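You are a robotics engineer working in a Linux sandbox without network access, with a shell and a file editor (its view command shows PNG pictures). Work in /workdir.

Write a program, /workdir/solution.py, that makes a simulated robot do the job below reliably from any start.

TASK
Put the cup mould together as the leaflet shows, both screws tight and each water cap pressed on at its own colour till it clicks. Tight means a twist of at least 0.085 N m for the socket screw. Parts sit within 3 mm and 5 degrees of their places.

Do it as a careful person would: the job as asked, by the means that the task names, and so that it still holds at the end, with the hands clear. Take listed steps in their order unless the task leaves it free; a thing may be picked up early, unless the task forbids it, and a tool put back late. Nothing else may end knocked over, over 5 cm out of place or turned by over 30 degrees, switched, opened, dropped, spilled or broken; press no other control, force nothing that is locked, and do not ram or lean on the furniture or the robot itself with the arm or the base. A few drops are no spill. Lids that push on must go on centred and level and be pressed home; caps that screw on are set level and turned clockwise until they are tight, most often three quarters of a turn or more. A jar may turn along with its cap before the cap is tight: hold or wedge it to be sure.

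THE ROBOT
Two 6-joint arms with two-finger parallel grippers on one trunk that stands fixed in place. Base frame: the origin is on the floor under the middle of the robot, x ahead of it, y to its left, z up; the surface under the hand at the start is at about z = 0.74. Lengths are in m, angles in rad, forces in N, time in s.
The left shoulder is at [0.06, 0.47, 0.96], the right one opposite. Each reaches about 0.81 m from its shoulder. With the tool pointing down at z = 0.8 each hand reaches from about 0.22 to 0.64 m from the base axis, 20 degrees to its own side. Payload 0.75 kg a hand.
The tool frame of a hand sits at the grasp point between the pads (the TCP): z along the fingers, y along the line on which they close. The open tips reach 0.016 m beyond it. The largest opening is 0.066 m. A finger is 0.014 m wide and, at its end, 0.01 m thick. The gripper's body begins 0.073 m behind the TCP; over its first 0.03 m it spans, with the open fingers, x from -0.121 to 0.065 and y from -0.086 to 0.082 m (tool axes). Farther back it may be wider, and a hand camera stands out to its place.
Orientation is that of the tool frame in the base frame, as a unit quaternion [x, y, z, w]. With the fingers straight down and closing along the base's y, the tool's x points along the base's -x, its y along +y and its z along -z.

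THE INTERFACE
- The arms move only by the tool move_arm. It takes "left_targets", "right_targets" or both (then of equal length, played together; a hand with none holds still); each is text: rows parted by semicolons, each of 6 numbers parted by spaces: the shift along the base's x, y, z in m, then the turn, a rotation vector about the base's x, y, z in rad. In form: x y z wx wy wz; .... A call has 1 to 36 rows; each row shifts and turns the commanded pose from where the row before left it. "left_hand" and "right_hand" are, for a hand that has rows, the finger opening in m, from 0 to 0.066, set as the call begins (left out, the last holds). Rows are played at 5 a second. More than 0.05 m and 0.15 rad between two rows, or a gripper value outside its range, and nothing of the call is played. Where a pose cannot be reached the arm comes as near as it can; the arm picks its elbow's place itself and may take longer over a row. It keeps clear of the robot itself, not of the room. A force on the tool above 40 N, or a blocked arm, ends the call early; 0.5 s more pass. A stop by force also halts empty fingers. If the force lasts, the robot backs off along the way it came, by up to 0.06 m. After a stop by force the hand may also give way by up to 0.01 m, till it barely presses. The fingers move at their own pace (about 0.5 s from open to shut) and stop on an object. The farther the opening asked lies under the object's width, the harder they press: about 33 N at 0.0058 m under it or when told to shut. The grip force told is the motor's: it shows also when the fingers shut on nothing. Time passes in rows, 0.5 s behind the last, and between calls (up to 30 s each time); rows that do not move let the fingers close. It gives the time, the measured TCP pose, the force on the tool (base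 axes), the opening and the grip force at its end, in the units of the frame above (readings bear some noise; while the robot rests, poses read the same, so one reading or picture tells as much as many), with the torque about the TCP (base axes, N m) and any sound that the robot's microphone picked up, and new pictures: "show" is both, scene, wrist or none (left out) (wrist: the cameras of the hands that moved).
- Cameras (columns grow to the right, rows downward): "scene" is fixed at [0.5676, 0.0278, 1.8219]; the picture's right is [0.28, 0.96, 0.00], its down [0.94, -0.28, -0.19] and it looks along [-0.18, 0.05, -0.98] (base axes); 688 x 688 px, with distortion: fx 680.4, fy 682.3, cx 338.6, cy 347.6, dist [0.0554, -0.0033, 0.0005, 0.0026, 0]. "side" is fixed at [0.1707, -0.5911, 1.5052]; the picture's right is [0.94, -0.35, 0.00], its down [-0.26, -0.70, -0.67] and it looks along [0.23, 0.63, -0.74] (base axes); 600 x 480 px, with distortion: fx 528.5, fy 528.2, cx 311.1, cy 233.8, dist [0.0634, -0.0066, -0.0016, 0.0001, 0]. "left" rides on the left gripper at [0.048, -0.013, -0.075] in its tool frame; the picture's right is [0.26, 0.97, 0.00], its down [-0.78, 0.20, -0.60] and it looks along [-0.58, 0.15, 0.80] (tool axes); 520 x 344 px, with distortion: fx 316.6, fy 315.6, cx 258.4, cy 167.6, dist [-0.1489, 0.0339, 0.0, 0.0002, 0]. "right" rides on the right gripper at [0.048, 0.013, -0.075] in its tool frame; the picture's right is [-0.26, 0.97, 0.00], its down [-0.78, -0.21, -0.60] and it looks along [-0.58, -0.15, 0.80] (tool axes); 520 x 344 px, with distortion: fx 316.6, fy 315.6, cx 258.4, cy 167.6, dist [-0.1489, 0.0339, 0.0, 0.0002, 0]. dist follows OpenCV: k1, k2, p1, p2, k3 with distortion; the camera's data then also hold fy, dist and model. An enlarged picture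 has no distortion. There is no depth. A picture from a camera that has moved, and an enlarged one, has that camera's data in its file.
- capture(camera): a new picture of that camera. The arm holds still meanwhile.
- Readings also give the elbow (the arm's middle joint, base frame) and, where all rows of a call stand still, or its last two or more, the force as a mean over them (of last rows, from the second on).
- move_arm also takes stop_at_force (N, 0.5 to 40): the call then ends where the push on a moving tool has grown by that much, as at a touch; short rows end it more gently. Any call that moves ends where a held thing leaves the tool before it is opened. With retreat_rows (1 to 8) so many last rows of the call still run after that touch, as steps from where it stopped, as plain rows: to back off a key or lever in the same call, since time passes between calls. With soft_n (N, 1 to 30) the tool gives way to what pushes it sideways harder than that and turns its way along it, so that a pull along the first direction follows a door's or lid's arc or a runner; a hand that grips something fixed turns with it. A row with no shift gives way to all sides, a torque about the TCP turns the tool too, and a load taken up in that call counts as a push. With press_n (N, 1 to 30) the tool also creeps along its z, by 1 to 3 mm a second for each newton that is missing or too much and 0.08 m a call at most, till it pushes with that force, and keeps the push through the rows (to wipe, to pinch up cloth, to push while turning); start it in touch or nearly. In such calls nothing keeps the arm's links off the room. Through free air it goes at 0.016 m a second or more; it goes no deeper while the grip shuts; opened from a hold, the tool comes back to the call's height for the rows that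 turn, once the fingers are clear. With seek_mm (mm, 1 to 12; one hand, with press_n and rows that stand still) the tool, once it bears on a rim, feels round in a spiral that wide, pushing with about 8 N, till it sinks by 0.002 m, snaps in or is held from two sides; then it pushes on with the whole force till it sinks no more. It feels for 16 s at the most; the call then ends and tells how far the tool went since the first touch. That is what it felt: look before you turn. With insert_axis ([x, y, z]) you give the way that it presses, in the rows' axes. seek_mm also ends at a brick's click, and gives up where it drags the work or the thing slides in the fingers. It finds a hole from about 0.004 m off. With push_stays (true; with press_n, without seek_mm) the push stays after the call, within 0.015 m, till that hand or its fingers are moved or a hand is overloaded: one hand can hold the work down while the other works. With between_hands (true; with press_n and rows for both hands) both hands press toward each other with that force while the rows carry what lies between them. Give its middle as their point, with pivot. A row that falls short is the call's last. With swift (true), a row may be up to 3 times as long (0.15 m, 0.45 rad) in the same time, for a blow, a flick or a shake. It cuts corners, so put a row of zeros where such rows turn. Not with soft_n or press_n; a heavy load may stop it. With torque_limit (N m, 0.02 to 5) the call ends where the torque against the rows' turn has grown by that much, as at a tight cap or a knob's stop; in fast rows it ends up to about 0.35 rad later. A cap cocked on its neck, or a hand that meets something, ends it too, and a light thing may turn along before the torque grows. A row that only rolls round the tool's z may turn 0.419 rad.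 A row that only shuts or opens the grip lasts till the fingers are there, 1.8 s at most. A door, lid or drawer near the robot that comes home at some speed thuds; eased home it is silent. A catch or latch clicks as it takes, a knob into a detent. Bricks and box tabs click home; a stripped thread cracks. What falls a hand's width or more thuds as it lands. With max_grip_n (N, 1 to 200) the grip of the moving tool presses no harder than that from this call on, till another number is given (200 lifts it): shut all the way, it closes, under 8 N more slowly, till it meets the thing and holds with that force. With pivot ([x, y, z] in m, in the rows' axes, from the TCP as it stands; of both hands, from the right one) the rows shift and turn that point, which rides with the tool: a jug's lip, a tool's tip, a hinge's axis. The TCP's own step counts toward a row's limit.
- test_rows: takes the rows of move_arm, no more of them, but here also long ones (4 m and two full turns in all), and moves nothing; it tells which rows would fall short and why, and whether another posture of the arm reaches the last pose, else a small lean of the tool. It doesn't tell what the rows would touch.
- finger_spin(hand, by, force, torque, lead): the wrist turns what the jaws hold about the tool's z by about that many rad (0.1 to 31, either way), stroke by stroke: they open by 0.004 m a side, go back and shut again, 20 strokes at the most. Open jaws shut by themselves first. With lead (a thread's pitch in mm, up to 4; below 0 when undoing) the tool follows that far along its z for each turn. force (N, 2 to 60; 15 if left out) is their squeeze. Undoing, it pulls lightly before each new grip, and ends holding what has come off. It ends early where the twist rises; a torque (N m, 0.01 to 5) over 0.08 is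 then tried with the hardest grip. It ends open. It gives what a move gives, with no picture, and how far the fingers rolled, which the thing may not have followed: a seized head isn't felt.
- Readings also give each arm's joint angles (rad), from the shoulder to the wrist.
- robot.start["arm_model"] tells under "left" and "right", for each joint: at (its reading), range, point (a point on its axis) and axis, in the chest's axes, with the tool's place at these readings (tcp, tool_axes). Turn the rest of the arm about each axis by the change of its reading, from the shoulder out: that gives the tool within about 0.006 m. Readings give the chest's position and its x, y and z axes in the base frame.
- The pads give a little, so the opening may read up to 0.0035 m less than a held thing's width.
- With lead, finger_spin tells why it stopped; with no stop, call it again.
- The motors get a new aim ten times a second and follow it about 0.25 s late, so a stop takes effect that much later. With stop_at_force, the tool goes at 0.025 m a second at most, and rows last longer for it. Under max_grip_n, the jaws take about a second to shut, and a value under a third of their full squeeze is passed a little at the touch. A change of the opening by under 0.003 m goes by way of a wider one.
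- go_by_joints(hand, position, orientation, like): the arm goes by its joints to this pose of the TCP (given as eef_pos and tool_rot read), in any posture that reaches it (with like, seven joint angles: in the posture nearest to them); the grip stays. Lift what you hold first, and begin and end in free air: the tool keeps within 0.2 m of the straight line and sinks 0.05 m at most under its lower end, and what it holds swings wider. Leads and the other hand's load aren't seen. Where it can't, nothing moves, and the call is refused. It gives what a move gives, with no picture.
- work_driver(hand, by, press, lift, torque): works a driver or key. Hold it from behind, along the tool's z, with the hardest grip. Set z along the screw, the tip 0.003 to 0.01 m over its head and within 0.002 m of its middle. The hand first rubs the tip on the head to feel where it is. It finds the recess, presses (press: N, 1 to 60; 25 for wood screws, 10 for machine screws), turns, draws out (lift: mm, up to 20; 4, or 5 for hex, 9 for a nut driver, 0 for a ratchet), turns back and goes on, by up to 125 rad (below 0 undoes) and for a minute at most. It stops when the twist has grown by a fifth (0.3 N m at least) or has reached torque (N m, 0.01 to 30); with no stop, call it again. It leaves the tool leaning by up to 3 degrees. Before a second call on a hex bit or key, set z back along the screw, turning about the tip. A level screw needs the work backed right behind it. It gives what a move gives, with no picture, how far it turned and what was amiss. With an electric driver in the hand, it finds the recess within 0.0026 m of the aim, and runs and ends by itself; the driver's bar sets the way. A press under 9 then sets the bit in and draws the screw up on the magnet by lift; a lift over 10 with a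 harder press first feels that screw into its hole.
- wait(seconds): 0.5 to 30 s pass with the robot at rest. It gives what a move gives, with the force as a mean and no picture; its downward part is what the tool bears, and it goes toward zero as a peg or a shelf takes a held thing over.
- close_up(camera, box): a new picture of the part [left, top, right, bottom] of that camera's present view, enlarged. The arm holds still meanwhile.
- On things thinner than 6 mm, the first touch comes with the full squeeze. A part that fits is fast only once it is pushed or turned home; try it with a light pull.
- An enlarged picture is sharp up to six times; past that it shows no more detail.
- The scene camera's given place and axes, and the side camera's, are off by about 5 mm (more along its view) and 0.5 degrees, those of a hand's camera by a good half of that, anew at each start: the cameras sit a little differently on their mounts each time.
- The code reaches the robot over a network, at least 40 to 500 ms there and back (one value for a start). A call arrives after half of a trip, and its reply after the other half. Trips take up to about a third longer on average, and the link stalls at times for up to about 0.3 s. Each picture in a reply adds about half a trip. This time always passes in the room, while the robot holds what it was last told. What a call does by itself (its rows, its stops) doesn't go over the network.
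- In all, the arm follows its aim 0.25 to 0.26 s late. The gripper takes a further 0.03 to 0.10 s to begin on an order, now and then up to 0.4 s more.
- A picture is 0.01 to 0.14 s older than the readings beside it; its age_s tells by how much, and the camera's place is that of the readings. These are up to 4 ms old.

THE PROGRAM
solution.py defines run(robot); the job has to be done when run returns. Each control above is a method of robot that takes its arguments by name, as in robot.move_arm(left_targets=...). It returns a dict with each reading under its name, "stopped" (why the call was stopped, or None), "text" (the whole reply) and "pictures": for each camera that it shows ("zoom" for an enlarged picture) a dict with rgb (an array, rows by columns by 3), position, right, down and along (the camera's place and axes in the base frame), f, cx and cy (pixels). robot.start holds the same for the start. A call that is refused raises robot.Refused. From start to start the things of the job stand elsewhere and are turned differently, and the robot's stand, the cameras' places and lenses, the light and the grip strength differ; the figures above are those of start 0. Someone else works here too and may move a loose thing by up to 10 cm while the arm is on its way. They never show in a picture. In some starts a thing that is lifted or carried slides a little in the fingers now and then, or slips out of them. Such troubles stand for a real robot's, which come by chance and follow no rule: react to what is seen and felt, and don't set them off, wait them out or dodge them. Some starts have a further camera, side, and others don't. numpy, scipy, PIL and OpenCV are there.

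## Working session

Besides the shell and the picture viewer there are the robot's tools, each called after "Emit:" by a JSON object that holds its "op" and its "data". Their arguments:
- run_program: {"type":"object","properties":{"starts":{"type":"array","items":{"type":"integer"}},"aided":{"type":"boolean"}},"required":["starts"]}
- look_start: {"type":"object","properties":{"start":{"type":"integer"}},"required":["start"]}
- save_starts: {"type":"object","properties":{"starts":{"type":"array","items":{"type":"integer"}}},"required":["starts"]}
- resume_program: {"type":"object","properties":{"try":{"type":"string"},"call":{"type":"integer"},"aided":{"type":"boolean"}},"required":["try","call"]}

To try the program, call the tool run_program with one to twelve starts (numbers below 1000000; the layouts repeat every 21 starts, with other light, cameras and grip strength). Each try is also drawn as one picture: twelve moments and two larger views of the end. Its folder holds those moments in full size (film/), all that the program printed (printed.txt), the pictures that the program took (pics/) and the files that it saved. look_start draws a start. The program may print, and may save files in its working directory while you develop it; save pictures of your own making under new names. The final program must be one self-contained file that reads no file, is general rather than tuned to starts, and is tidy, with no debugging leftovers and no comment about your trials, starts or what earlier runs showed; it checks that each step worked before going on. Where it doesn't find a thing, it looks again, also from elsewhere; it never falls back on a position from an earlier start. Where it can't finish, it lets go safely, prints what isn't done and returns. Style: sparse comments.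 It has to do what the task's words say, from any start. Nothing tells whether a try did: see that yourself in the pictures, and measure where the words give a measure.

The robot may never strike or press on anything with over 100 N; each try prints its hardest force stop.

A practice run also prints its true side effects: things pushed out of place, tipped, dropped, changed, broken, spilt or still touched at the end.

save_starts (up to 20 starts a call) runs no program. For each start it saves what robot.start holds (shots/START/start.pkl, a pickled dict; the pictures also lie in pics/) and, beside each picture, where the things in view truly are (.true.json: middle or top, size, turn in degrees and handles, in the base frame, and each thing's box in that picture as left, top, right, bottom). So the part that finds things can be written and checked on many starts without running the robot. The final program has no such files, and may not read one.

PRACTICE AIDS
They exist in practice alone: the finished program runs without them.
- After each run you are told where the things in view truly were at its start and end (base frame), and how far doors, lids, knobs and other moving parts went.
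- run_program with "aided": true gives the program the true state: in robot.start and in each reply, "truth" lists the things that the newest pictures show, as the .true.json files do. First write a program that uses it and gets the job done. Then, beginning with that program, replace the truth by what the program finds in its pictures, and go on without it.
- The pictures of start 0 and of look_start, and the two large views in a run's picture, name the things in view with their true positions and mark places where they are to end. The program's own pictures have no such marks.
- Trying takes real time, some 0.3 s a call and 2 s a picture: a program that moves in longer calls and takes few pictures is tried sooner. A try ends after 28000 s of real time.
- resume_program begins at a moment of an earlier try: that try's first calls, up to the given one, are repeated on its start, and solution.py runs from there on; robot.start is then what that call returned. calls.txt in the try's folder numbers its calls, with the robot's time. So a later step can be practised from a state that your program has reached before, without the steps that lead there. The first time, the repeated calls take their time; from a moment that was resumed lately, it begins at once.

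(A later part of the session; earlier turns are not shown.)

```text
truly, at the end (base frame, m): blue stripper plate middle [0.384, 0.284, 0.745], turned -115.0 degrees; thick cavity plate middle [0.51, 0.32, 0.754], turned -90.0 degrees; black runner plate middle [0.594, 0.254, 0.747], turned -95.0 degrees; guide pillar middle [0.647, 0.13, 0.779], turned -90.0 degrees; copper core middle [0.383, -0.241, 0.755], turned 124.0 degrees; brass stripper ring middle [0.361, -0.037, 0.745], turned 112.0 degrees; steel cavity insert middle [0.418, -0.083, 0.76], turned -14.0 degrees; guide pillar middle [0.647, 0.085, 0.779], turned -90.0 degrees; copper core middle [0.51, 0.06, 0.779], turned 173.0 degrees; brass stripper ring middle [0.339, 0.084, 0.745], turned -157.0 degrees; steel cavity insert middle [0.495, -0.32, 0.76], turned 143.0 degrees; sprue bush middle [0.666, 0.241, 0.753], turned -93.0 degrees; wide locating ring middle [0.404, -0.315, 0.746], turned 41.0 degrees; socket screw middle [0.401, 0.002, 0.752], turned 87.0 degrees; socket screw middle [0.399, 0.061, 0.752], turned 109.0 degrees; blue water cap middle [0.405, 0.139, 0.753], turned 119.0 degrees
Trying again: the right arm was stopped: stopped in row 12 (right hand): the held thing left the tool; the commanded pose is now the measured one.
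Trying again: no way for the right arm.
Trying again: no way for the right arm.
Trying again: no way for the right arm.
Trying again: no way for the right arm.
Trying again: no way for the right arm.
Trying again: no way for the right arm.
Trying again: no way for the right arm.
Trying again: no way for the right arm.
Gave up: no way for the right arm. Not done: fitting the core, fitting the ring, fitting the pillar, fitting the stripper, fitting the cavity, fitting the insert, fitting the runner, fitting the screw, fitting the bush, fitting the collar, fitting the red cap, fitting the blue cap, tightening the screws.
[149 p46 364s 403r 64c] TROUBLE the right arm was stopped: stopped in row 12 (right hand): the held thing left the tool; the commanded
[162 p53 395s 440r 76c] NOTE examined core True 0.53 [ 0.4583 -0.1745  0.755 ] [-0.79 -0.62  0.  ]
[175 p56 433s 460r 78c] TROUBLE no way for the right arm
[176 p56 436s 463r 79c] TROUBLE no way for the right arm
[176 p56 436s 465r 81c] TROUBLE no way for the right arm
[176 p56 436s 467r 82c] TROUBLE no way for the right arm
[176 p56 436s 469r 84c] TROUBLE no way for the right arm
[176 p56 436s 473r 85c] TROUBLE no way for the right arm
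[176 p56 436s 479r 87c] TROUBLE no way for the right arm
[176 p56 436s 482r 89c] TROUBLE no way for the right arm
[176 p56 436s 484r 90c] TROUBLE no way for the right arm
[176 p56 436s 484r 90c] NOTE gave up: no way for the right arm
[185 p56 475s 508r 96c] NOTE end

start 115: the program ran to its end; ended at 2257 s after 1111 calls; force stops 0; side effects: none; picture: runs/034_start115/film.png
truly, at the start (base frame, m): blue stripper plate middle [0.362, 0.208, 0.745], turned -67.0 degrees; thick cavity plate middle [0.49, 0.146, 0.754], turned -98.0 degrees; black runner plate middle [0.61, 0.163, 0.747], turned 103.0 degrees; guide pillar middle [0.597, -0.02, 0.779], turned -90.0 degrees; copper core middle [0.646, -0.386, 0.767], turned 70.0 degrees; brass stripper ring middle [0.656, -0.232, 0.745], turned 48.0 degrees; steel cavity insert middle [0.53, -0.337, 0.76], turned -35.0 degrees; guide pillar middle [0.597, -0.065, 0.779], turned -90.0 degrees; copper core middle [0.304, -0.527, 0.767], turned 166.0 degrees; brass stripper ring middle [0.313, -0.183, 0.745], turned 91.0 degrees; steel cavity insert middle [0.455, -0.346, 0.76], turned -56.0 degrees; sprue bush middle [0.492, -0.426, 0.753], turned 62.0 degrees; wide locating ring middle [0.297, -0.021, 0.746], turned -59.0 degrees; socket screw middle [0.554, -0.047, 0.752], turned -94.0 degrees; socket screw middle [0.545, -0.223, 0.752], turned 172.0 degrees; blue water cap middle [0.481, 0.029, 0.753], turned -98.0 degrees
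truly, at the end (base frame, m): blue stripper plate middle [0.46, -0.12, 0.777], turned -90.0 degrees; thick cavity plate middle [0.46, -0.121, 0.796], turned -91.0 degrees; black runner plate middle [0.46, -0.121, 0.817], turned 90.0 degrees; guide pillar middle [0.46, -0.048, 0.787], turned -57.0 degrees; copper core middle [0.46, -0.15, 0.779], turned -58.0 degrees; brass stripper ring middle [0.46, -0.15, 0.777], turned 70.0 degrees; steel cavity insert middle [0.46, -0.091, 0.802], turned -6.0 degrees; guide pillar middle [0.46, -0.192, 0.787], turned -57.0 degrees; copper core middle [0.46, -0.09, 0.779], turned -143.0 degrees; brass stripper ring middle [0.46, -0.09, 0.777], turned 93.0 degrees; steel cavity insert middle [0.46, -0.151, 0.802], turned -35.0 degrees; sprue bush middle [0.46, -0.121, 0.823], turned 101.0 degrees; wide locating ring middle [0.46, -0.121, 0.83], turned -81.0 degrees; socket screw middle [0.444, -0.064, 0.818], turned -112.0 degrees; socket screw middle [0.477, -0.178, 0.818], turned 161.0 degrees; blue water cap middle [0.424, -0.008, 0.766], turned -61.0 degrees
Done. The twist on the screws read 0.28 and 0.28 N m.
[554 p150 1078s 1053r 119c] NOTE pecks screw runner 4
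[615 p167 1202s 1236r 130c] NOTE pecks screw runner 2
[714 p181 1429s 1525r 135c] NOTE seated 1498.0
[801 p194 1630s 1784r 142c] NOTE seated 1497.0
[882 p218 1791s 2003r 162c] NOTE pecks key screw 4
[887 p218 1803s 2027r 162c] NOTE twist 0.28 24.0
[919 p227 1878s 2136r 171c] NOTE pecks key screw 1
[922 p227 1887s 2153r 171c] NOTE twist 0.28 16.0
[966 p240 1977s 2237r 180c] NOTE pecks key holder 2
[1111 p276 2257s 2485r 200c] NOTE end

start 116: the program ran to its end; ended at 3015 s after 1281 calls; force stops 1, the hardest at 40 N; side effects: none; picture: runs/034_start116/film.png
truly, at the start (base frame, m): blue stripper plate middle [0.35, 0.359, 0.745], turned 159.0 degrees; thick cavity plate middle [0.601, 0.268, 0.754], turned 13.0 degrees; black runner plate middle [0.586, 0.426, 0.747], turned -132.0 degrees; guide pillar middle [0.597, 0.18, 0.779], turned -90.0 degrees; copper core middle [0.546, 0.073, 0.767], turned 59.0 degrees; brass stripper ring middle [0.476, -0.248, 0.745], turned 65.0 degrees; steel cavity insert middle [0.363, -0.186, 0.76], turned 58.0 degrees; guide pillar middle [0.597, 0.135, 0.779], turned -90.0 degrees; copper core middle [0.482, -0.186, 0.767], turned -11.0 degrees; brass stripper ring middle [0.441, -0.324, 0.745], turned 104.0 degrees; steel cavity insert middle [0.325, 0.062, 0.76], turned -17.0 degrees; sprue bush middle [0.39, 0.219, 0.753], turned -120.0 degrees; wide locating ring middle [0.476, -0.118, 0.746], turned -55.0 degrees; socket screw middle [0.63, -0.108, 0.752], turned -74.0 degrees; socket screw middle [0.55, -0.008, 0.752], turned -48.0 degrees; blue water cap middle [0.327, 0.263, 0.753], turned -84.0 degrees
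truly, at the end (base frame, m): blue stripper plate middle [0.46, 0.079, 0.777], turned 90.0 degrees; thick cavity plate middle [0.459, 0.079, 0.796], turned -90.0 degrees; black runner plate middle [0.459, 0.079, 0.817], turned 89.0 degrees; guide pillar middle [0.459, 0.008, 0.787], turned -124.0 degrees; copper core middle [0.46, 0.11, 0.779], turned 99.0 degrees; brass stripper ring middle [0.46, 0.05, 0.777], turned 130.0 degrees; steel cavity insert middle [0.459, 0.05, 0.802], turned 110.0 degrees; guide pillar middle [0.46, 0.152, 0.787], turned -102.0 degrees; copper core middle [0.46, 0.05, 0.779], turned -27.0 degrees; brass stripper ring middle [0.46, 0.11, 0.777], turned 79.0 degrees; steel cavity insert middle [0.46, 0.11, 0.802], turned -3.0 degrees; sprue bush middle [0.459, 0.079, 0.823], turned -134.0 degrees; wide locating ring middle [0.459, 0.079, 0.83], turned -80.0 degrees; socket screw middle [0.443, 0.137, 0.818], turned 31.0 degrees; socket screw middle [0.476, 0.022, 0.818], turned -99.0 degrees; blue water cap middle [0.424, 0.192, 0.766], turned -99.0 degrees
Trying again: the left arm was stopped: stopped in row 5 (left hand): the force on the tool passed its limit at 40 N (the readings are from after the stop); the commanded pose is now the measured one.
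Trying again: the core is not where it was.
Done. The twist on the screws read 0.29 and 0.29 N m.
[140 p49 372s 420r 64c] NOTE examined core True 0.63 [0.5762 0.318  0.767 ] [0. 0. 1.]
[287 p87 708s 649r 84c] NOTE slow fit pillar 5
[420 p121 972s 822r 97c] NOTE slow fit cavity 6
[627 p171 1414s 1235r 137c] NOTE pecks screw runner 4
[673 p184 1547s 1358r 148c] NOTE pecks screw runner 1
[835 p205 1913s 1905r 158c] NOTE seated 1526.0
[934 p222 2162s 2211r 165c] NOTE seated 1556.0
[1008 p242 2350s 2373r 181c] NOTE pecks key screw 2
[1014 p242 2369s 2396r 181c] NOTE twist 0.29 28.0
[1062 p255 2493s 2498r 194c] NOTE pecks key screw 2
[1068 p255 2512s 2522r 194c] NOTE twist 0.29 28.0
[1129 p272 2652s 2621r 205c] NOTE pecks key holder 2
[1232 p299 2905s 2776r 220c] NOTE slow fit red cap 3
[1281 p312 3015s 2837r 227c] NOTE end

start 119: the program ran to its end; ended at 2366 s after 1161 calls; force stops 0; side effects: none; picture: runs/034_start119/film.png
truly, at the start (base frame, m): blue stripper plate middle [0.331, 0.271, 0.745], turned -115.0 degrees; thick cavity plate middle [0.47, 0.207, 0.754], turned 73.0 degrees; black runner plate middle [0.634, 0.289, 0.747], turned 171.0 degrees; guide pillar middle [0.597, 0.08, 0.779], turned -90.0 degrees; copper core middle [0.304, -0.146, 0.767], turned 79.0 degrees; brass stripper ring middle [0.355, -0.209, 0.745], turned -141.0 degrees; steel cavity insert middle [0.671, -0.196, 0.76], turned -39.0 degrees; guide pillar middle [0.597, 0.035, 0.779], turned -90.0 degrees; copper core middle [0.675, -0.068, 0.767], turned 55.0 degrees; brass stripper ring middle [0.536, -0.406, 0.745], turned 40.0 degrees; steel cavity insert middle [0.335, 0.003, 0.76], turned -65.0 degrees; sprue bush middle [0.321, -0.085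, 0.753], turned 168.0 degrees; wide locating ring middle [0.448, -0.3, 0.746], turned 65.0 degrees; socket screw middle [0.581, -0.176, 0.752], turned 150.0 degrees; socket screw middle [0.656, -0.136, 0.752], turned 67.0 degrees; blue water cap middle [0.338, 0.083, 0.753], turned -110.0 degrees
truly, at the end (base frame, m): blue stripper plate middle [0.46, -0.02, 0.777], turned -90.0 degrees; thick cavity plate middle [0.459, -0.02, 0.796], turned 90.0 degrees; black runner plate middle [0.458, -0.02, 0.817], turned 90.0 degrees; guide pillar middle [0.459, 0.052, 0.787], turned -101.0 degrees; copper core middle [0.46, -0.05, 0.779], turned 94.0 degrees; brass stripper ring middle [0.46, -0.05, 0.777], turned -135.0 degrees; steel cavity insert middle [0.459, -0.05, 0.802], turned -9.0 degrees; guide pillar middle [0.459, -0.092, 0.787], turned -124.0 degrees; copper core middle [0.46, 0.01, 0.779], turned 116.0 degrees; brass stripper ring middle [0.46, 0.01, 0.777], turned 86.0 degrees; steel cavity insert middle [0.459, 0.01, 0.802], turned -46.0 degrees; sprue bush middle [0.459, -0.02, 0.823], turned 169.0 degrees; wide locating ring middle [0.459, -0.02, 0.83], turned 67.0 degrees; socket screw middle [0.476, -0.077, 0.818], turned -136.0 degrees; socket screw middle [0.442, 0.037, 0.818], turned 60.0 degrees; blue water cap middle [0.424, 0.092, 0.766], turned -118.0 degrees
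Done. The twist on the screws read 0.30 and 0.27 N m.
[177 p54 379s 415r 54c] NOTE slow fit ring 3
[262 p75 536s 538r 68c] NOTE slow fit pillar 3
[471 p120 916s 813r 97c] NOTE not settled [ 1.8 -1.5  0.4  2.4 -2.7 -0.9]
[538 p138 1042s 965r 110c] NOTE pecks screw runner 3
[580 p151 1132s 1063r 119c] NOTE pecks screw runner 1
[688 p165 1372s 1330r 126c] NOTE seated 1496.0
[792 p178 1610s 1519r 132c] NOTE seated 1497.0
[881 p202 1791s 1721r 152c] NOTE pecks key screw 4
[884 p202 1799s 1737r 152c] NOTE twist 0.3 16.0
[931 p215 1907s 1884r 164c] NOTE pecks key screw 2
[934 p215 1916s 1900r 164c] NOTE twist 0.27 16.0
[993 p232 2030s 2035r 176c] NOTE pecks key holder 3
[1112 p261 2263s 2266r 193c] NOTE slow fit red cap 4
[1161 p273 2366s 2348r 200c] NOTE end

start 122: the program ran to its end; ended at 2660 s after 1242 calls; force stops 0; side effects: none; picture: runs/034_start122/film.png
truly, at the start (base frame, m): blue stripper plate middle [0.377, 0.315, 0.745], turned 57.0 degrees; thick cavity plate middle [0.499, 0.374, 0.754], turned 93.0 degrees; black runner plate middle [0.622, 0.415, 0.747], turned 109.0 degrees; guide pillar middle [0.597, 0.13, 0.779], turned -90.0 degrees; copper core middle [0.365, -0.237, 0.767], turned 137.0 degrees; brass stripper ring middle [0.49, -0.164, 0.745], turned -156.0 degrees; steel cavity insert middle [0.302, -0.107, 0.76], turned -128.0 degrees; guide pillar middle [0.597, 0.085, 0.779], turned -90.0 degrees; copper core middle [0.629, -0.046, 0.767], turned -161.0 degrees; brass stripper ring middle [0.488, -0.267, 0.745], turned -23.0 degrees; steel cavity insert middle [0.397, -0.161, 0.76], turned 135.0 degrees; sprue bush middle [0.533, -0.036, 0.753], turned 160.0 degrees; wide locating ring middle [0.364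, -0.339, 0.746], turned 89.0 degrees; socket screw middle [0.54, 0.104, 0.752], turned -42.0 degrees; socket screw middle [0.548, -0.178, 0.752], turned 139.0 degrees; blue water cap middle [0.347, 0.077, 0.753], turned 176.0 degrees
truly, at the end (base frame, m): blue stripper plate middle [0.46, 0.03, 0.777], turned -90.0 degrees; thick cavity plate middle [0.459, 0.029, 0.796], turned 90.0 degrees; black runner plate middle [0.459, 0.03, 0.817], turned 90.0 degrees; guide pillar middle [0.46, 0.102, 0.787], turned -102.0 degrees; copper core middle [0.46, 0.0, 0.779], turned 115.0 degrees; brass stripper ring middle [0.459, 0.06, 0.777], turned -160.0 degrees; steel cavity insert middle [0.46, 0.06, 0.802], turned -105.0 degrees; guide pillar middle [0.459, -0.042, 0.787], turned -125.0 degrees; copper core middle [0.46, 0.06, 0.779], turned -101.0 degrees; brass stripper ring middle [0.46, 0.0, 0.777], turned 27.0 degrees; steel cavity insert middle [0.459, 0.0, 0.802], turned 165.0 degrees; sprue bush middle [0.459, 0.03, 0.823], turned 124.0 degrees; wide locating ring middle [0.459, 0.029, 0.83], turned 48.0 degrees; socket screw middle [0.442, 0.086, 0.818], turned -122.0 degrees; socket screw middle [0.476, -0.028, 0.818], turned 119.0 degrees; blue water cap middle [0.424, 0.142, 0.766], turned 175.0 degrees
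Done. The twist on the screws read 0.34 and 0.32 N m.
[205 p63 452s 445r 57c] NOTE slow fit pillar 4
[312 p91 654s 592r 68c] NOTE slow fit cavity 3
[453 p129 946s 818r 95c] NOTE pecks screw runner 1
[532 p150 1118s 984r 110c] NOTE pecks screw runner 3
[701 p172 1477s 1402r 121c] NOTE seated 1534.0
[813 p187 1741s 1626r 128c] NOTE seated 1529.0
[949 p223 2031s 2013r 158c] NOTE pecks key screw 7
[958 p223 2054s 2056r 158c] NOTE twist 0.34 40.0
[989 p232 2132s 2183r 168c] NOTE pecks key screw 1
[998 p232 2156s 2217r 168c] NOTE twist 0.32 40.0
[1086 p257 2330s 2366r 184c] NOTE pecks key holder 5
[1242 p295 2660s 2615r 208c] NOTE end

start 124: the program ran to its end; ended at 2608 s after 862 calls; force stops 0; side effects: none; picture: runs/034_start124/film.png
truly, at the start (base frame, m): blue stripper plate middle [0.374, 0.427, 0.745], turned -84.0 degrees; thick cavity plate middle [0.48, 0.273, 0.754], turned -107.0 degrees; black runner plate middle [0.597, 0.267, 0.747], turned -78.0 degrees; guide pillar middle [0.597, 0.13, 0.779], turned -90.0 degrees; copper core middle [0.368, -0.021, 0.767], turned -163.0 degrees; brass stripper ring middle [0.504, -0.145, 0.745], turned 40.0 degrees; steel cavity insert middle [0.513, -0.211, 0.76], turned 74.0 degrees; guide pillar middle [0.597, 0.085, 0.779], turned -90.0 degrees; copper core middle [0.334, -0.247, 0.767], turned 84.0 degrees; brass stripper ring middle [0.344, -0.36, 0.745], turned 78.0 degrees; steel cavity insert middle [0.391, -0.266, 0.76], turned 98.0 degrees; sprue bush middle [0.394, -0.212, 0.753], turned -20.0 degrees; wide locating ring middle [0.401, -0.146, 0.746], turned 100.0 degrees; socket screw middle [0.657, -0.048, 0.752], turned 171.0 degrees; socket screw middle [0.544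, -0.056, 0.752], turned 114.0 degrees; blue water cap middle [0.329, 0.179, 0.753], turned 137.0 degrees
truly, at the end (base frame, m): blue stripper plate middle [0.553, 0.029, 0.745], turned -89.0 degrees; thick cavity plate middle [0.48, 0.273, 0.754], turned -107.0 degrees; black runner plate middle [0.597, 0.267, 0.747], turned -78.0 degrees; guide pillar middle [0.46, 0.102, 0.787], turned -102.0 degrees; copper core middle [0.46, 0.06, 0.779], turned -152.0 degrees; brass stripper ring middle [0.46, 0.06, 0.777], turned 41.0 degrees; steel cavity insert middle [0.513, -0.211, 0.76], turned 74.0 degrees; guide pillar middle [0.46, -0.042, 0.787], turned -121.0 degrees; copper core middle [0.46, 0.0, 0.779], turned 142.0 degrees; brass stripper ring middle [0.46, 0.0, 0.777], turned 169.0 degrees; steel cavity insert middle [0.391, -0.266, 0.76], turned 98.0 degrees; sprue bush middle [0.394, -0.212, 0.753], turned -20.0 degrees; wide locating ring middle [0.401, -0.146, 0.746], turned 100.0 degrees; socket screw middle [0.329, -0.093, 0.752], turned -78.0 degrees; socket screw middle [0.556, -0.067, 0.744], turned 38.0 degrees; blue water cap middle [0.329, 0.179, 0.753], turned 137.0 degrees
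Trying again: the core is not where it was.
Trying again: the left arm was stopped: stopped in row 17 (left hand): the held thing left the tool; the commanded pose is now the measured one.
Trying again: the left arm was stopped: stopped in row 8 (left hand): the held thing left the tool; the commanded pose is now the measured one.
Trying again: no way to reach the stripper.
Trying again: no way to reach the stripper.
Trying again: no way to reach the stripper.
Trying again: no way to reach the stripper.
Trying again: no way to reach the stripper.
Trying again: no way to reach the stripper.
Trying again: no way to reach the stripper.
Gave up: the stripper is not in sight. Not done: fitting the stripper, fitting the cavity, fitting the insert, fitting the runner, fitting the screw, fitting the bush, fitting the collar, fitting the red cap, fitting the blue cap, tightening the screws.
[613 p255 1622s 1580r 492c] NOTE examined screw False 0.13 [0.2551 0.4137 0.7443] [-0.   -0.99  0.11]
[655 p273 1815s 1815r 585c] TROUBLE no way to reach the stripper
[680 p290 1879s 1913r 620c] NOTE examined screw False 0.16 [ 0.566  -0.074   0.7443] [ 0.61 -0.78  0.11]
[691 p296 1915s 1960r 638c] NOTE examined screw False 0.06 [ 0.5488 -0.002   0.7443] [-0.99 -0.12  0.11]
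[702 p302 1958s 2004r 650c] NOTE examined screw False 0.1 [0.5704 0.0994 0.7443] [-0.83 -0.55  0.11]
[714 p308 1996s 2043r 662c] NOTE examined screw False 0.09 [0.255  0.1546 0.7443] [ 0.14 -0.98  0.11]
[758 p327 2203s 2282r 765c] TROUBLE no way to reach the stripper
[783 p344 2267s 2369r 802c] NOTE examined screw False 0.17 [ 0.5666 -0.0736  0.7443] [ 0.6  -0.79  0.11]
[794 p350 2304s 2404r 816c] NOTE examined screw False 0.09 [ 0.5633 -0.0373  0.7443] [ 0.14 -0.98  0.11]
[805 p356 2342s 2438r 828c] NOTE examined screw False 0.1 [0.5704 0.0994 0.7443] [-0.83 -0.55  0.11]
[817 p362 2381s 2473r 841c] NOTE examined screw False 0.13 [0.2541 0.4353 0.7443] [0.   0.99 0.11]
[859 p380 2591s 2668r 949c] TROUBLE the stripper is not in sight
[859 p380 2591s 2668r 949c] NOTE gave up: the stripper is not in sight
[862 p380 2608s 2673r 949c] NOTE end

start 105: the program ran to its end; ended at 2782 s after 1286 calls; force stops 0; side effects: none; picture: runs/034_start105/film.png
truly, at the start (base frame, m): blue stripper plate middle [0.368, 0.351, 0.745], turned -122.0 degrees; thick cavity plate middle [0.489, 0.409, 0.754], turned 83.0 degrees; black runner plate middle [0.637, 0.32, 0.747], turned -10.0 degrees; guide pillar middle [0.597, 0.13, 0.779], turned -90.0 degrees; copper core middle [0.644, -0.021, 0.767], turned -69.0 degrees; brass stripper ring middle [0.417, -0.334, 0.745], turned -136.0 degrees; steel cavity insert middle [0.394, -0.19, 0.76], turned -135.0 degrees; guide pillar middle [0.597, 0.085, 0.779], turned -90.0 degrees; copper core middle [0.505, -0.291, 0.767], turned -154.0 degrees; brass stripper ring middle [0.35, -0.086, 0.745], turned -11.0 degrees; steel cavity insert middle [0.285, 0.012, 0.76], turned -11.0 degrees; sprue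 bush middle [0.436, 0.209, 0.753], turned 20.0 degrees; wide locating ring middle [0.363, 0.005, 0.746], turned 148.0 degrees; socket screw middle [0.578, 0.049, 0.752], turned -61.0 degrees; socket screw middle [0.55, 0.013, 0.752], turned -140.0 degrees; blue water cap middle [0.295, 0.174, 0.753], turned 72.0 degrees
truly, at the end (base frame, m): blue stripper plate middle [0.46, 0.031, 0.777], turned 90.0 degrees; thick cavity plate middle [0.459, 0.03, 0.796], turned 90.0 degrees; black runner plate middle [0.459, 0.03, 0.817], turned -90.0 degrees; guide pillar middle [0.46, 0.102, 0.787], turned -102.0 degrees; copper core middle [0.46, 0.06, 0.779], turned -76.0 degrees; brass stripper ring middle [0.46, 0.0, 0.777], turned -75.0 degrees; steel cavity insert middle [0.46, 0.0, 0.802], turned -105.0 degrees; guide pillar middle [0.459, -0.042, 0.787], turned -124.0 degrees; copper core middle [0.46, 0.0, 0.779], turned -124.0 degrees; brass stripper ring middle [0.46, 0.06, 0.777], turned -14.0 degrees; steel cavity insert middle [0.459, 0.06, 0.802], turned 6.0 degrees; sprue bush middle [0.46, 0.031, 0.823], turned 7.0 degrees; wide locating ring middle [0.46, 0.031, 0.83], turned 141.0 degrees; socket screw middle [0.442, 0.087, 0.818], turned -85.0 degrees; socket screw middle [0.476, -0.027, 0.818], turned -169.0 degrees; blue water cap middle [0.424, 0.142, 0.766], turned 66.0 degrees
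Done. The twist on the screws read 0.37 and 0.37 N m.
[499 p132 1074s 941r 111c] NOTE pecks screw runner 1
[548 p145 1190s 1077r 121c] NOTE pecks screw runner 1
[704 p164 1526s 1475r 131c] NOTE seated 1531.0
[806 p177 1772s 1749r 137c] NOTE seated 1497.0
[975 p221 2119s 2184r 174c] NOTE pecks key screw 9
[979 p221 2130s 2203r 174c] NOTE twist 0.37 20.0
[1042 p238 2269s 2347r 191c] NOTE pecks key screw 3
[1046 p238 2281s 2363r 191c] NOTE twist 0.37 20.0
[1121 p259 2426s 2484r 204c] NOTE pecks key holder 4
[1286 p298 2782s 2707r 228c] NOTE end

start 117: the program ran to its end; ended at 2337 s after 1024 calls; force stops 0; side effects: none; picture: runs/034_start117/film.png
truly, at the start (base frame, m): blue stripper plate middle [0.342, 0.264, 0.745], turned 73.0 degrees; thick cavity plate middle [0.462, 0.247, 0.754], turned -79.0 degrees; black runner plate middle [0.623, 0.275, 0.747], turned -85.0 degrees; guide pillar middle [0.597, 0.08, 0.779], turned -90.0 degrees; copper core middle [0.481, -0.353, 0.767], turned 85.0 degrees; brass stripper ring middle [0.384, -0.191, 0.745], turned 77.0 degrees; steel cavity insert middle [0.471, -0.181, 0.76], turned -22.0 degrees; guide pillar middle [0.597, 0.035, 0.779], turned -90.0 degrees; copper core middle [0.657, -0.118, 0.767], turned 138.0 degrees; brass stripper ring middle [0.305, -0.198, 0.745], turned -114.0 degrees; steel cavity insert middle [0.399, -0.294, 0.76], turned -39.0 degrees; sprue bush middle [0.291, 0.134, 0.753], turned 134.0 degrees; wide locating ring middle [0.333, 0.006, 0.746], turned -166.0 degrees; socket screw middle [0.662, -0.06, 0.752], turned 62.0 degrees; socket screw middle [0.571, -0.123, 0.752], turned 136.0 degrees; blue water cap middle [0.389, 0.145, 0.753],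 turned -173.0 degrees
truly, at the end (base frame, m): blue stripper plate middle [0.46, -0.02, 0.777], turned 90.0 degrees; thick cavity plate middle [0.459, -0.019, 0.796], turned -90.0 degrees; black runner plate middle [0.459, -0.018, 0.817], turned -90.0 degrees; guide pillar middle [0.459, 0.053, 0.787], turned -124.0 degrees; copper core middle [0.46, -0.05, 0.779], turned 114.0 degrees; brass stripper ring middle [0.46, 0.01, 0.777], turned 32.0 degrees; steel cavity insert middle [0.459, 0.011, 0.802], turned -9.0 degrees; guide pillar middle [0.459, -0.091, 0.787], turned -124.0 degrees; copper core middle [0.46, 0.01, 0.779], turned 156.0 degrees; brass stripper ring middle [0.46, -0.05, 0.777], turned -176.0 degrees; steel cavity insert middle [0.458, -0.049, 0.802], turned -25.0 degrees; sprue bush middle [0.458, -0.018, 0.823], turned -175.0 degrees; wide locating ring middle [0.459, -0.018, 0.83], turned -144.0 degrees; socket screw middle [0.442, 0.038, 0.818], turned 92.0 degrees; socket screw middle [0.476, -0.076, 0.818], turned 176.0 degrees; blue water cap middle [0.424, 0.092, 0.766], turned 169.0 degrees
Done. The twist on the screws read 0.27 and 0.30 N m.
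[460 p127 989s 922r 100c] NOTE pecks screw runner 2
[517 p144 1121s 1065r 113c] NOTE pecks screw runner 2
[616 p158 1369s 1348r 121c] NOTE seated 1498.0
[717 p171 1622s 1580r 127c] NOTE seated 1496.0
[795 p195 1800s 1814r 146c] NOTE pecks key screw 4
[801 p195 1816s 1843r 146c] NOTE twist 0.27 28.0
[833 p204 1903s 1974r 155c] NOTE pecks key screw 1
[837 p204 1914s 1995r 155c] NOTE twist 0.3 20.0
[865 p213 1982s 2077r 162c] NOTE pecks key holder 1
[1024 p250 2337s 2372r 183c] NOTE end

start 184: the program ran to its end; ended at 2635 s after 1225 calls; force stops 0; side effects: none; picture: runs/034_start184/film.png
truly, at the start (base frame, m): blue stripper plate middle [0.427, 0.342, 0.745], turned 101.0 degrees; thick cavity plate middle [0.484, 0.198, 0.754], turned -1.0 degrees; black runner plate middle [0.616, 0.42, 0.747], turned 107.0 degrees; guide pillar middle [0.597, 0.13, 0.779], turned -90.0 degrees; copper core middle [0.506, -0.229, 0.767], turned 92.0 degrees; brass stripper ring middle [0.471, -0.142, 0.745], turned 92.0 degrees; steel cavity insert middle [0.285, 0.019, 0.76], turned -77.0 degrees; guide pillar middle [0.597, 0.085, 0.779], turned -90.0 degrees; copper core middle [0.349, -0.026, 0.767], turned 49.0 degrees; brass stripper ring middle [0.53, -0.324, 0.745], turned -145.0 degrees; steel cavity insert middle [0.316, -0.225, 0.76], turned 90.0 degrees; sprue bush middle [0.41, 0.065, 0.765], turned 43.0 degrees; wide locating ring middle [0.327, -0.156, 0.746], turned 6.0 degrees; socket screw middle [0.618, 0.022, 0.752], turned 158.0 degrees; socket screw middle [0.553, 0.037, 0.752], turned 151.0 degrees; blue water cap middle [0.363, 0.172, 0.753], turned 168.0 degrees
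truly, at the end (base frame, m): blue stripper plate middle [0.46, 0.031, 0.777], turned 90.0 degrees; thick cavity plate middle [0.459, 0.03, 0.796], turned -90.0 degrees; black runner plate middle [0.46, 0.03, 0.817], turned 90.0 degrees; guide pillar middle [0.46, 0.102, 0.787], turned -102.0 degrees; copper core middle [0.46, 0.0, 0.779], turned 105.0 degrees; brass stripper ring middle [0.46, 0.06, 0.777], turned 77.0 degrees; steel cavity insert middle [0.46, 0.061, 0.802], turned -64.0 degrees; guide pillar middle [0.459, -0.042, 0.787], turned -124.0 degrees; copper core middle [0.46, 0.06, 0.779], turned 56.0 degrees; brass stripper ring middle [0.46, 0.0, 0.777], turned -120.0 degrees; steel cavity insert middle [0.459, 0.001, 0.802], turned 156.0 degrees; sprue bush middle [0.46, 0.03, 0.823], turned -11.0 degrees; wide locating ring middle [0.46, 0.03, 0.83], turned 21.0 degrees; socket screw middle [0.442, 0.087, 0.818], turned 49.0 degrees; socket screw middle [0.476, -0.027, 0.818], turned 112.0 degrees; blue water cap middle [0.424, 0.142, 0.766], turned 167.0 degrees
Trying again: the right arm was stopped: stopped in row 11 (right hand): the held thing left the tool; the commanded pose is now the measured one.
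Trying again: the right arm was stopped: stopped in row 6 (right hand): the held thing left the tool; the commanded pose is now the measured one.
Done. The twist on the screws read 0.30 and 0.32 N m.
[188 p61 443s 480r 75c] NOTE examined ring True 0.75 [ 0.5385 -0.3233  0.745 ] [0. 0. 1.]
[431 p117 917s 810r 112c] NOTE slow fit insert 3
[513 p137 1071s 937r 120c] NOTE slow fit runner 3
[589 p159 1228s 1100r 140c] NOTE pecks screw runner 3
[635 p172 1336s 1238r 151c] NOTE pecks screw runner 1
[769 p187 1635s 1598r 159c] TROUBLE the right arm was stopped: stopped in row 6 (right hand): the held thing left the tool; the commanded 
[787 p191 1664s 1627r 161c] NOTE seated 1500.0
[883 p204 1895s 1936r 167c] NOTE seated 1498.0
[970 p228 2086s 2182r 188c] NOTE pecks key screw 4
[975 p228 2100s 2205r 188c] NOTE twist 0.3 24.0
[1007 p237 2179s 2304r 197c] NOTE pecks key screw 1
[1010 p237 2188s 2317r 197c] NOTE twist 0.32 16.0
[1068 p254 2306s 2425r 208c] NOTE pecks key holder 3
[1225 p292 2635s 2655r 231c] NOTE end
```

```bash
cd /workdir; grep -n "p4[3-9] \|p5[0-9] " runs/034_start113/log.txt | cut -c1-230 | head -90
```

```text
185:[135 p43 337s 388r 63c]    in hand 0.87 [ 4.01  0.19 -0.26] [ 0.68 -7.41  0.01]
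186:[135 p43 337s 389r 63c]    locate 197 0.97 [-0.1  0.2  0.1 -0.3 -0.9 -1. ] 2.9
187:[135 p43 337s 389r 63c]    sits [ 0.42 -0.25 -0.01  0.03  0.48 -0.15]
188:[139 p44 342s 391r 63c]    locate 305 0.94 [-0.3 -0.2 -0.4 -1.   1.5 -1.2] 2.6
189:[139 p44 342s 391r 63c]    placed core True 0.84 [ 0.3  0.2 -0.3 -4.8  1.1  0. ]
190:[140 p44 347s 393r 63c] core right 22.0 [(np.float64(0.0), np.float64(0.65), 0.044, 0.055, 0.025, 0.0), (np.float64(5.1), np.float64(2.36), 0.044, 0.055, 0.064, 0.0)] [ 0.5075 -0.1386  0.74  ] [ 0.5092 -0.0028  0.752 ] True
191:[142 p45 351s 396r 64c]    locate 330 0.9 [ 0.3 -0.2 -0.  -1.4 -0.7 -0.6] 3.8
192:[142 p45 351s 396r 64c]    seen core 0.57 0.95 [-0.2  0.3 -0. ]
193:[144 p46 354s 399r 64c]    locate 358 0.87 [-0.5  0.9 -0.5 -2.1 -1.3 -1.2] 3.6
194:[144 p46 354s 399r 64c]    seen core 0.6 1.0 [ 0.6 -0.5 -0. ]
195:[144 p46 354s 399r 64c]    room 4.0 4.0 [0. 0. 0.]
196:[147 p46 359s 401r 64c]    at grasp [ -0.2  -1.1   0.1   3.4 -19.7   1.4]
197:[148 p46 361s 402r 64c]    gripped 0.0289 31.0 [  0.2  -1.    0.3   7.8 -19.    1.2]
198:[149 p46 364s 403r 64c]       TEXT stopped in row 12 (right hand): the held thing left the tool; the commanded pose is now the measured one
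199:[149 p46 364s 403r 64c] TROUBLE the right arm was stopped: stopped in row 12 (right hand): the held thing left the tool; the commanded pose is now the measured one
200:[153 p47 371s 407r 65c]    locate 782 0.77 [ 0.7 -0.4 -0.6 -2.2 -2.   1.8] 3.8
201:[153 p47 371s 407r 65c]    still there ring 0.81 0.71 [0.2 1.4]
202:[153 p47 371s 407r 65c]    still there insert 0.68 0.92 [-0.5  0.6]
203:[153 p47 371s 407r 65c]    still there red cap 0.82 0.16 [-0.  2.]
204:[153 p47 371s 407r 65c]    still there insert 0.45 1.0 [-1.2  0.6]
205:[153 p47 371s 407r 65c]    still there screw 0.0 0.0 [0. 0.]
206:[153 p47 371s 407r 65c]    still there screw 0.0 0.0 [0. 0.]
207:[153 p47 371s 407r 65c]    looking for ['core']
208:[153 p47 371s 412r 68c]    spots 31
209:[153 p47 371s 413r 69c]    found core 0.43 [ 0.4796 -0.1594  0.755 ] [-0.83 -0.56 -0.  ]
210:[153 p47 371s 413r 69c]    missing []
211:[155 p48 383s 424r 72c]    locate 329 0.79 [ 0.3 -0.8 -0.4 -3.3  2.8  0.8] 3.8
212:[158 p50 392s 430r 73c]    locate 1183 0.74 [-0.2  0.6 -0.5 -0.2  4.1  0.9] 3.8
213:[161 p52 395s 433r 73c]    locate 1127 0.73 [-0.6  1.3  0.2  1.3  4.1  0.4] 3.8
214:[162 p53 395s 440r 76c]    postures [(0.53, -0.8, -0.6, 0.0), (0.53, -0.8, -0.6, 0.0), (0.3, -0.9, -0.4, 0.0), (0.24, 0.8, 0.6, 0.0), (0.24, 0.8, 0.6, 0.0)]
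215:[162 p53 395s 440r 76c] NOTE examined core True 0.53 [ 0.4583 -0.1745  0.755 ] [-0.79 -0.62  0.  ]
216:[162 p53 395s 440r 76c] core right 46.0 [(np.float64(10.8), np.float64(-0.13), 0.044, 0.14, 0.005, 0.14), (np.float64(5.7), np.float64(2.88), 0.044, 0.055, 0.064, 0.0)] [ 0.4795 -0.1578  0.755 ] [ 0.5092 -0.0028  0.752 ] True
217:[165 p54 414s 449r 77c]    locate 356 0.63 [-0.1 -1.2  0.3 -2.4  5.3  7.1] 4.1
218:[165 p54 414s 449r 77c]    seen core 0.5 0.86 [ 1.2 -1.4 -0. ]
219:[167 p55 417s 451r 77c]    locate 350 0.71 [-0.1  0.5 -0.3 -4.   3.9  8.9] 3.9
220:[167 p55 417s 451r 77c]    seen core 0.56 1.0 [-0.1 -0.4  0. ]
221:[167 p55 417s 451r 77c]    room 4.0 4.0 [0. 0. 0.]
222:[172 p55 425s 454r 77c]    at grasp [  0.3   0.1  -0.6   7.1 -15.6  -6.7]
223:[173 p55 427s 455r 77c]    gripped 0.029 31.1 [  0.4   1.5  -0.2  12.7 -20.6  -1.3]
224:[174 p55 433s 458r 77c]    lifted 0.029 [0.2, 2.3, -4.1]
225:[175 p56 433s 460r 77c]    wide 0.68 0.68 [ -0.5  -0.2  -0.6 -13.4  19.7   2. ]
226:[175 p56 433s 460r 77c]    in hand 0.68 [ 1.23 -0.03  0.5 ] [ 0.06 -1.39  0.  ]
227:[175 p56 433s 460r 77c]    barred [ 0.55  0.24  0.92 -3.1  -0.8 ] [0.67 0.52 0.92 0.63 0.78] 0.98 0.15 0.05 0.012
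228:[175 p56 433s 460r 78c]    barred [ 0.55  0.24  0.92 -3.1  -0.8 ] [0.67 0.52 0.92 0.63 0.78] 0.88 0.08 0.05 0.012
229:[175 p56 433s 460r 78c]    barred [ 0.55  0.24  0.92 -3.1  -0.8 ] [0.67 0.52 0.92 0.63 0.78] 0.92 0.08 0.05 0.012
230:[175 p56 433s 460r 78c]    barred [ 0.55  0.24  0.92 -3.1  -0.8 ] [0.67 0.52 0.92 0.63 0.78] 0.94 0.08 0.05 0.012
231:[175 p56 433s 460r 78c]    barred [ 0.55  0.24  0.92 -3.1  -0.8 ] [0.67 0.52 0.92 0.63 0.78] 0.98 0.15 0.05 0.012
232:[175 p56 433s 460r 78c]    barred [ 0.55  0.24  0.92 -3.1  -0.8 ] [0.67 0.52 0.92 0.63 0.78] 0.86 0.23 0.05 0.012
233:[175 p56 433s 460r 78c]    barred [ 0.55  0.24  0.92 -3.1  -0.8 ] [0.67 0.52 0.92 0.63 0.78] 0.86 0.25 0.05 0.012
234:[175 p56 433s 460r 78c]    barred [ 0.55  0.24  0.92 -3.1  -0.8 ] [0.67 0.52 0.92 0.63 0.78] 0.86 0.27 0.05 0.012
235:[175 p56 433s 460r 78c]    barred [ 0.55  0.24  0.92 -3.1  -0.8 ] [0.67 0.52 0.92 0.63 0.78] 0.98 0.16 0.05 0.012
236:[175 p56 433s 460r 78c]    barred [ 0.55  0.24  0.92 -3.1  -0.8 ] [0.67 0.52 0.92 0.63 0.78] 0.96 0.19 0.05 0.012
237:[175 p56 433s 460r 78c] TROUBLE no way for the right arm
238:[176 p56 436s 463r 79c]    barred [ 0.55  0.24  0.93 -3.09 -0.8 ] [0.28 0.46 0.92 1.16 0.78] 0.98 0.15 0.05 0.012
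239:[176 p56 436s 463r 79c]    barred [ 0.55  0.24  0.93 -3.09 -0.8 ] [0.28 0.46 0.92 1.16 0.78] 0.91 0.08 0.041 0.012
240:[176 p56 436s 463r 79c]    barred [ 0.55  0.24  0.93 -3.09 -0.8 ] [0.28 0.46 0.92 1.16 0.78] 0.92 0.08 0.05 0.012
241:[176 p56 436s 463r 79c]    barred [ 0.55  0.24  0.93 -3.09 -0.8 ] [0.28 0.46 0.92 1.16 0.78] 0.94 0.08 0.05 0.012
242:[176 p56 436s 463r 79c]    barred [ 0.55  0.24  0.93 -3.09 -0.8 ] [0.28 0.46 0.92 1.16 0.78] 0.98 0.15 0.05 0.012
243:[176 p56 436s 463r 79c]    barred [ 0.55  0.24  0.93 -3.09 -0.8 ] [0.28 0.46 0.92 1.16 0.78] 0.87 0.23 0.05 0.012
244:[176 p56 436s 463r 79c]    barred [ 0.55  0.24  0.93 -3.09 -0.8 ] [0.28 0.46 0.92 1.16 0.78] 0.87 0.25 0.05 0.012
245:[176 p56 436s 463r 79c]    barred [ 0.55  0.24  0.93 -3.09 -0.8 ] [0.28 0.46 0.92 1.16 0.78] 0.87 0.27 0.05 0.012
246:[176 p56 436s 463r 79c]    barred [ 0.55  0.24  0.93 -3.09 -0.8 ] [0.28 0.46 0.92 1.16 0.78] 0.98 0.16 0.05 0.012
247:[176 p56 436s 463r 79c]    barred [ 0.55  0.24  0.93 -3.09 -0.8 ] [0.28 0.46 0.92 1.16 0.78] 0.96 0.19 0.05 0.012
248:[176 p56 436s 463r 79c] TROUBLE no way for the right arm
249:[176 p56 436s 464r 80c]    barred [ 0.55  0.24  0.93 -3.09 -0.8 ] [0.28 0.46 0.92 1.16 0.78] 0.98 0.15 0.05 0.012
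250:[176 p56 436s 465r 80c]    barred [ 0.55  0.24  0.93 -3.09 -0.8 ] [0.28 0.46 0.92 1.16 0.78] 0.91 0.08 0.041 0.012
251:[176 p56 436s 465r 80c]    barred [ 0.55  0.24  0.93 -3.09 -0.8 ] [0.28 0.46 0.92 1.16 0.78] 0.92 0.08 0.05 0.012
252:[176 p56 436s 465r 80c]    barred [ 0.55  0.24  0.93 -3.09 -0.8 ] [0.28 0.46 0.92 1.16 0.78] 0.94 0.08 0.05 0.012
253:[176 p56 436s 465r 81c]    barred [ 0.55  0.24  0.93 -3.09 -0.8 ] [0.28 0.46 0.92 1.16 0.78] 0.98 0.15 0.05 0.012
254:[176 p56 436s 465r 81c]    barred [ 0.55  0.24  0.93 -3.09 -0.8 ] [0.28 0.46 0.92 1.16 0.78] 0.87 0.23 0.05 0.012
255:[176 p56 436s 465r 81c]    barred [ 0.55  0.24  0.93 -3.09 -0.8 ] [0.28 0.46 0.92 1.16 0.78] 0.87 0.25 0.05 0.012
256:[176 p56 436s 465r 81c]    barred [ 0.55  0.24  0.93 -3.09 -0.8 ] [0.28 0.46 0.92 1.16 0.78] 0.87 0.27 0.05 0.012
257:[176 p56 436s 465r 81c]    barred [ 0.55  0.24  0.93 -3.09 -0.8 ] [0.28 0.46 0.92 1.16 0.78] 0.98 0.16 0.05 0.012
258:[176 p56 436s 465r 81c]    barred [ 0.55  0.24  0.93 -3.09 -0.8 ] [0.28 0.46 0.92 1.16 0.78] 0.96 0.19 0.05 0.012
259:[176 p56 436s 465r 81c] TROUBLE no way for the right arm
260:[176 p56 436s 466r 82c]    barred [ 0.55  0.24  0.93 -3.09 -0.8 ] [0.28 0.46 0.92 1.16 0.78] 0.98 0.15 0.05 0.012
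261:[176 p56 436s 466r 82c]    barred [ 0.55  0.24  0.93 -3.09 -0.8 ] [0.28 0.46 0.92 1.16 0.78] 0.91 0.08 0.041 0.012
262:[176 p56 436s 466r 82c]    barred [ 0.55  0.24  0.93 -3.09 -0.8 ] [0.28 0.46 0.92 1.16 0.78] 0.92 0.08 0.05 0.012
263:[176 p56 436s 466r 82c]    barred [ 0.55  0.24  0.93 -3.09 -0.8 ] [0.28 0.46 0.92 1.16 0.78] 0.94 0.08 0.05 0.012
264:[176 p56 436s 466r 82c]    barred [ 0.55  0.24  0.93 -3.09 -0.8 ] [0.28 0.46 0.92 1.16 0.78] 0.98 0.15 0.05 0.012
265:[176 p56 436s 466r 82c]    barred [ 0.55  0.24  0.93 -3.09 -0.8 ] [0.28 0.46 0.92 1.16 0.78] 0.87 0.23 0.05 0.012
266:[176 p56 436s 466r 82c]    barred [ 0.55  0.24  0.93 -3.09 -0.8 ] [0.28 0.46 0.92 1.16 0.78] 0.87 0.25 0.05 0.012
267:[176 p56 436s 466r 82c]    barred [ 0.55  0.24  0.93 -3.09 -0.8 ] [0.28 0.46 0.92 1.16 0.78] 0.87 0.27 0.05 0.012
268:[176 p56 436s 467r 82c]    barred [ 0.55  0.24  0.93 -3.09 -0.8 ] [0.28 0.46 0.92 1.16 0.78] 0.98 0.16 0.05 0.012
269:[176 p56 436s 467r 82c]    barred [ 0.55  0.24  0.93 -3.09 -0.8 ] [0.28 0.46 0.92 1.16 0.78] 0.96 0.19 0.05 0.012
270:[176 p56 436s 467r 82c] TROUBLE no way for the right arm
271:[176 p56 436s 467r 83c]    barred [ 0.55  0.24  0.93 -3.09 -0.8 ] [0.28 0.46 0.92 1.16 0.78] 0.98 0.15 0.05 0.012
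272:[176 p56 436s 467r 83c]    barred [ 0.55  0.24  0.93 -3.09 -0.8 ] [0.28 0.46 0.92 1.16 0.78] 0.91 0.08 0.041 0.012
273:[176 p56 436s 468r 83c]    barred [ 0.55  0.24  0.93 -3.09 -0.8 ] [0.28 0.46 0.92 1.16 0.78] 0.92 0.08 0.05 0.012
274:[176 p56 436s 468r 83c]    barred [ 0.55  0.24  0.93 -3.09 -0.8 ] [0.28 0.46 0.92 1.16 0.78] 0.94 0.08 0.05 0.012
```

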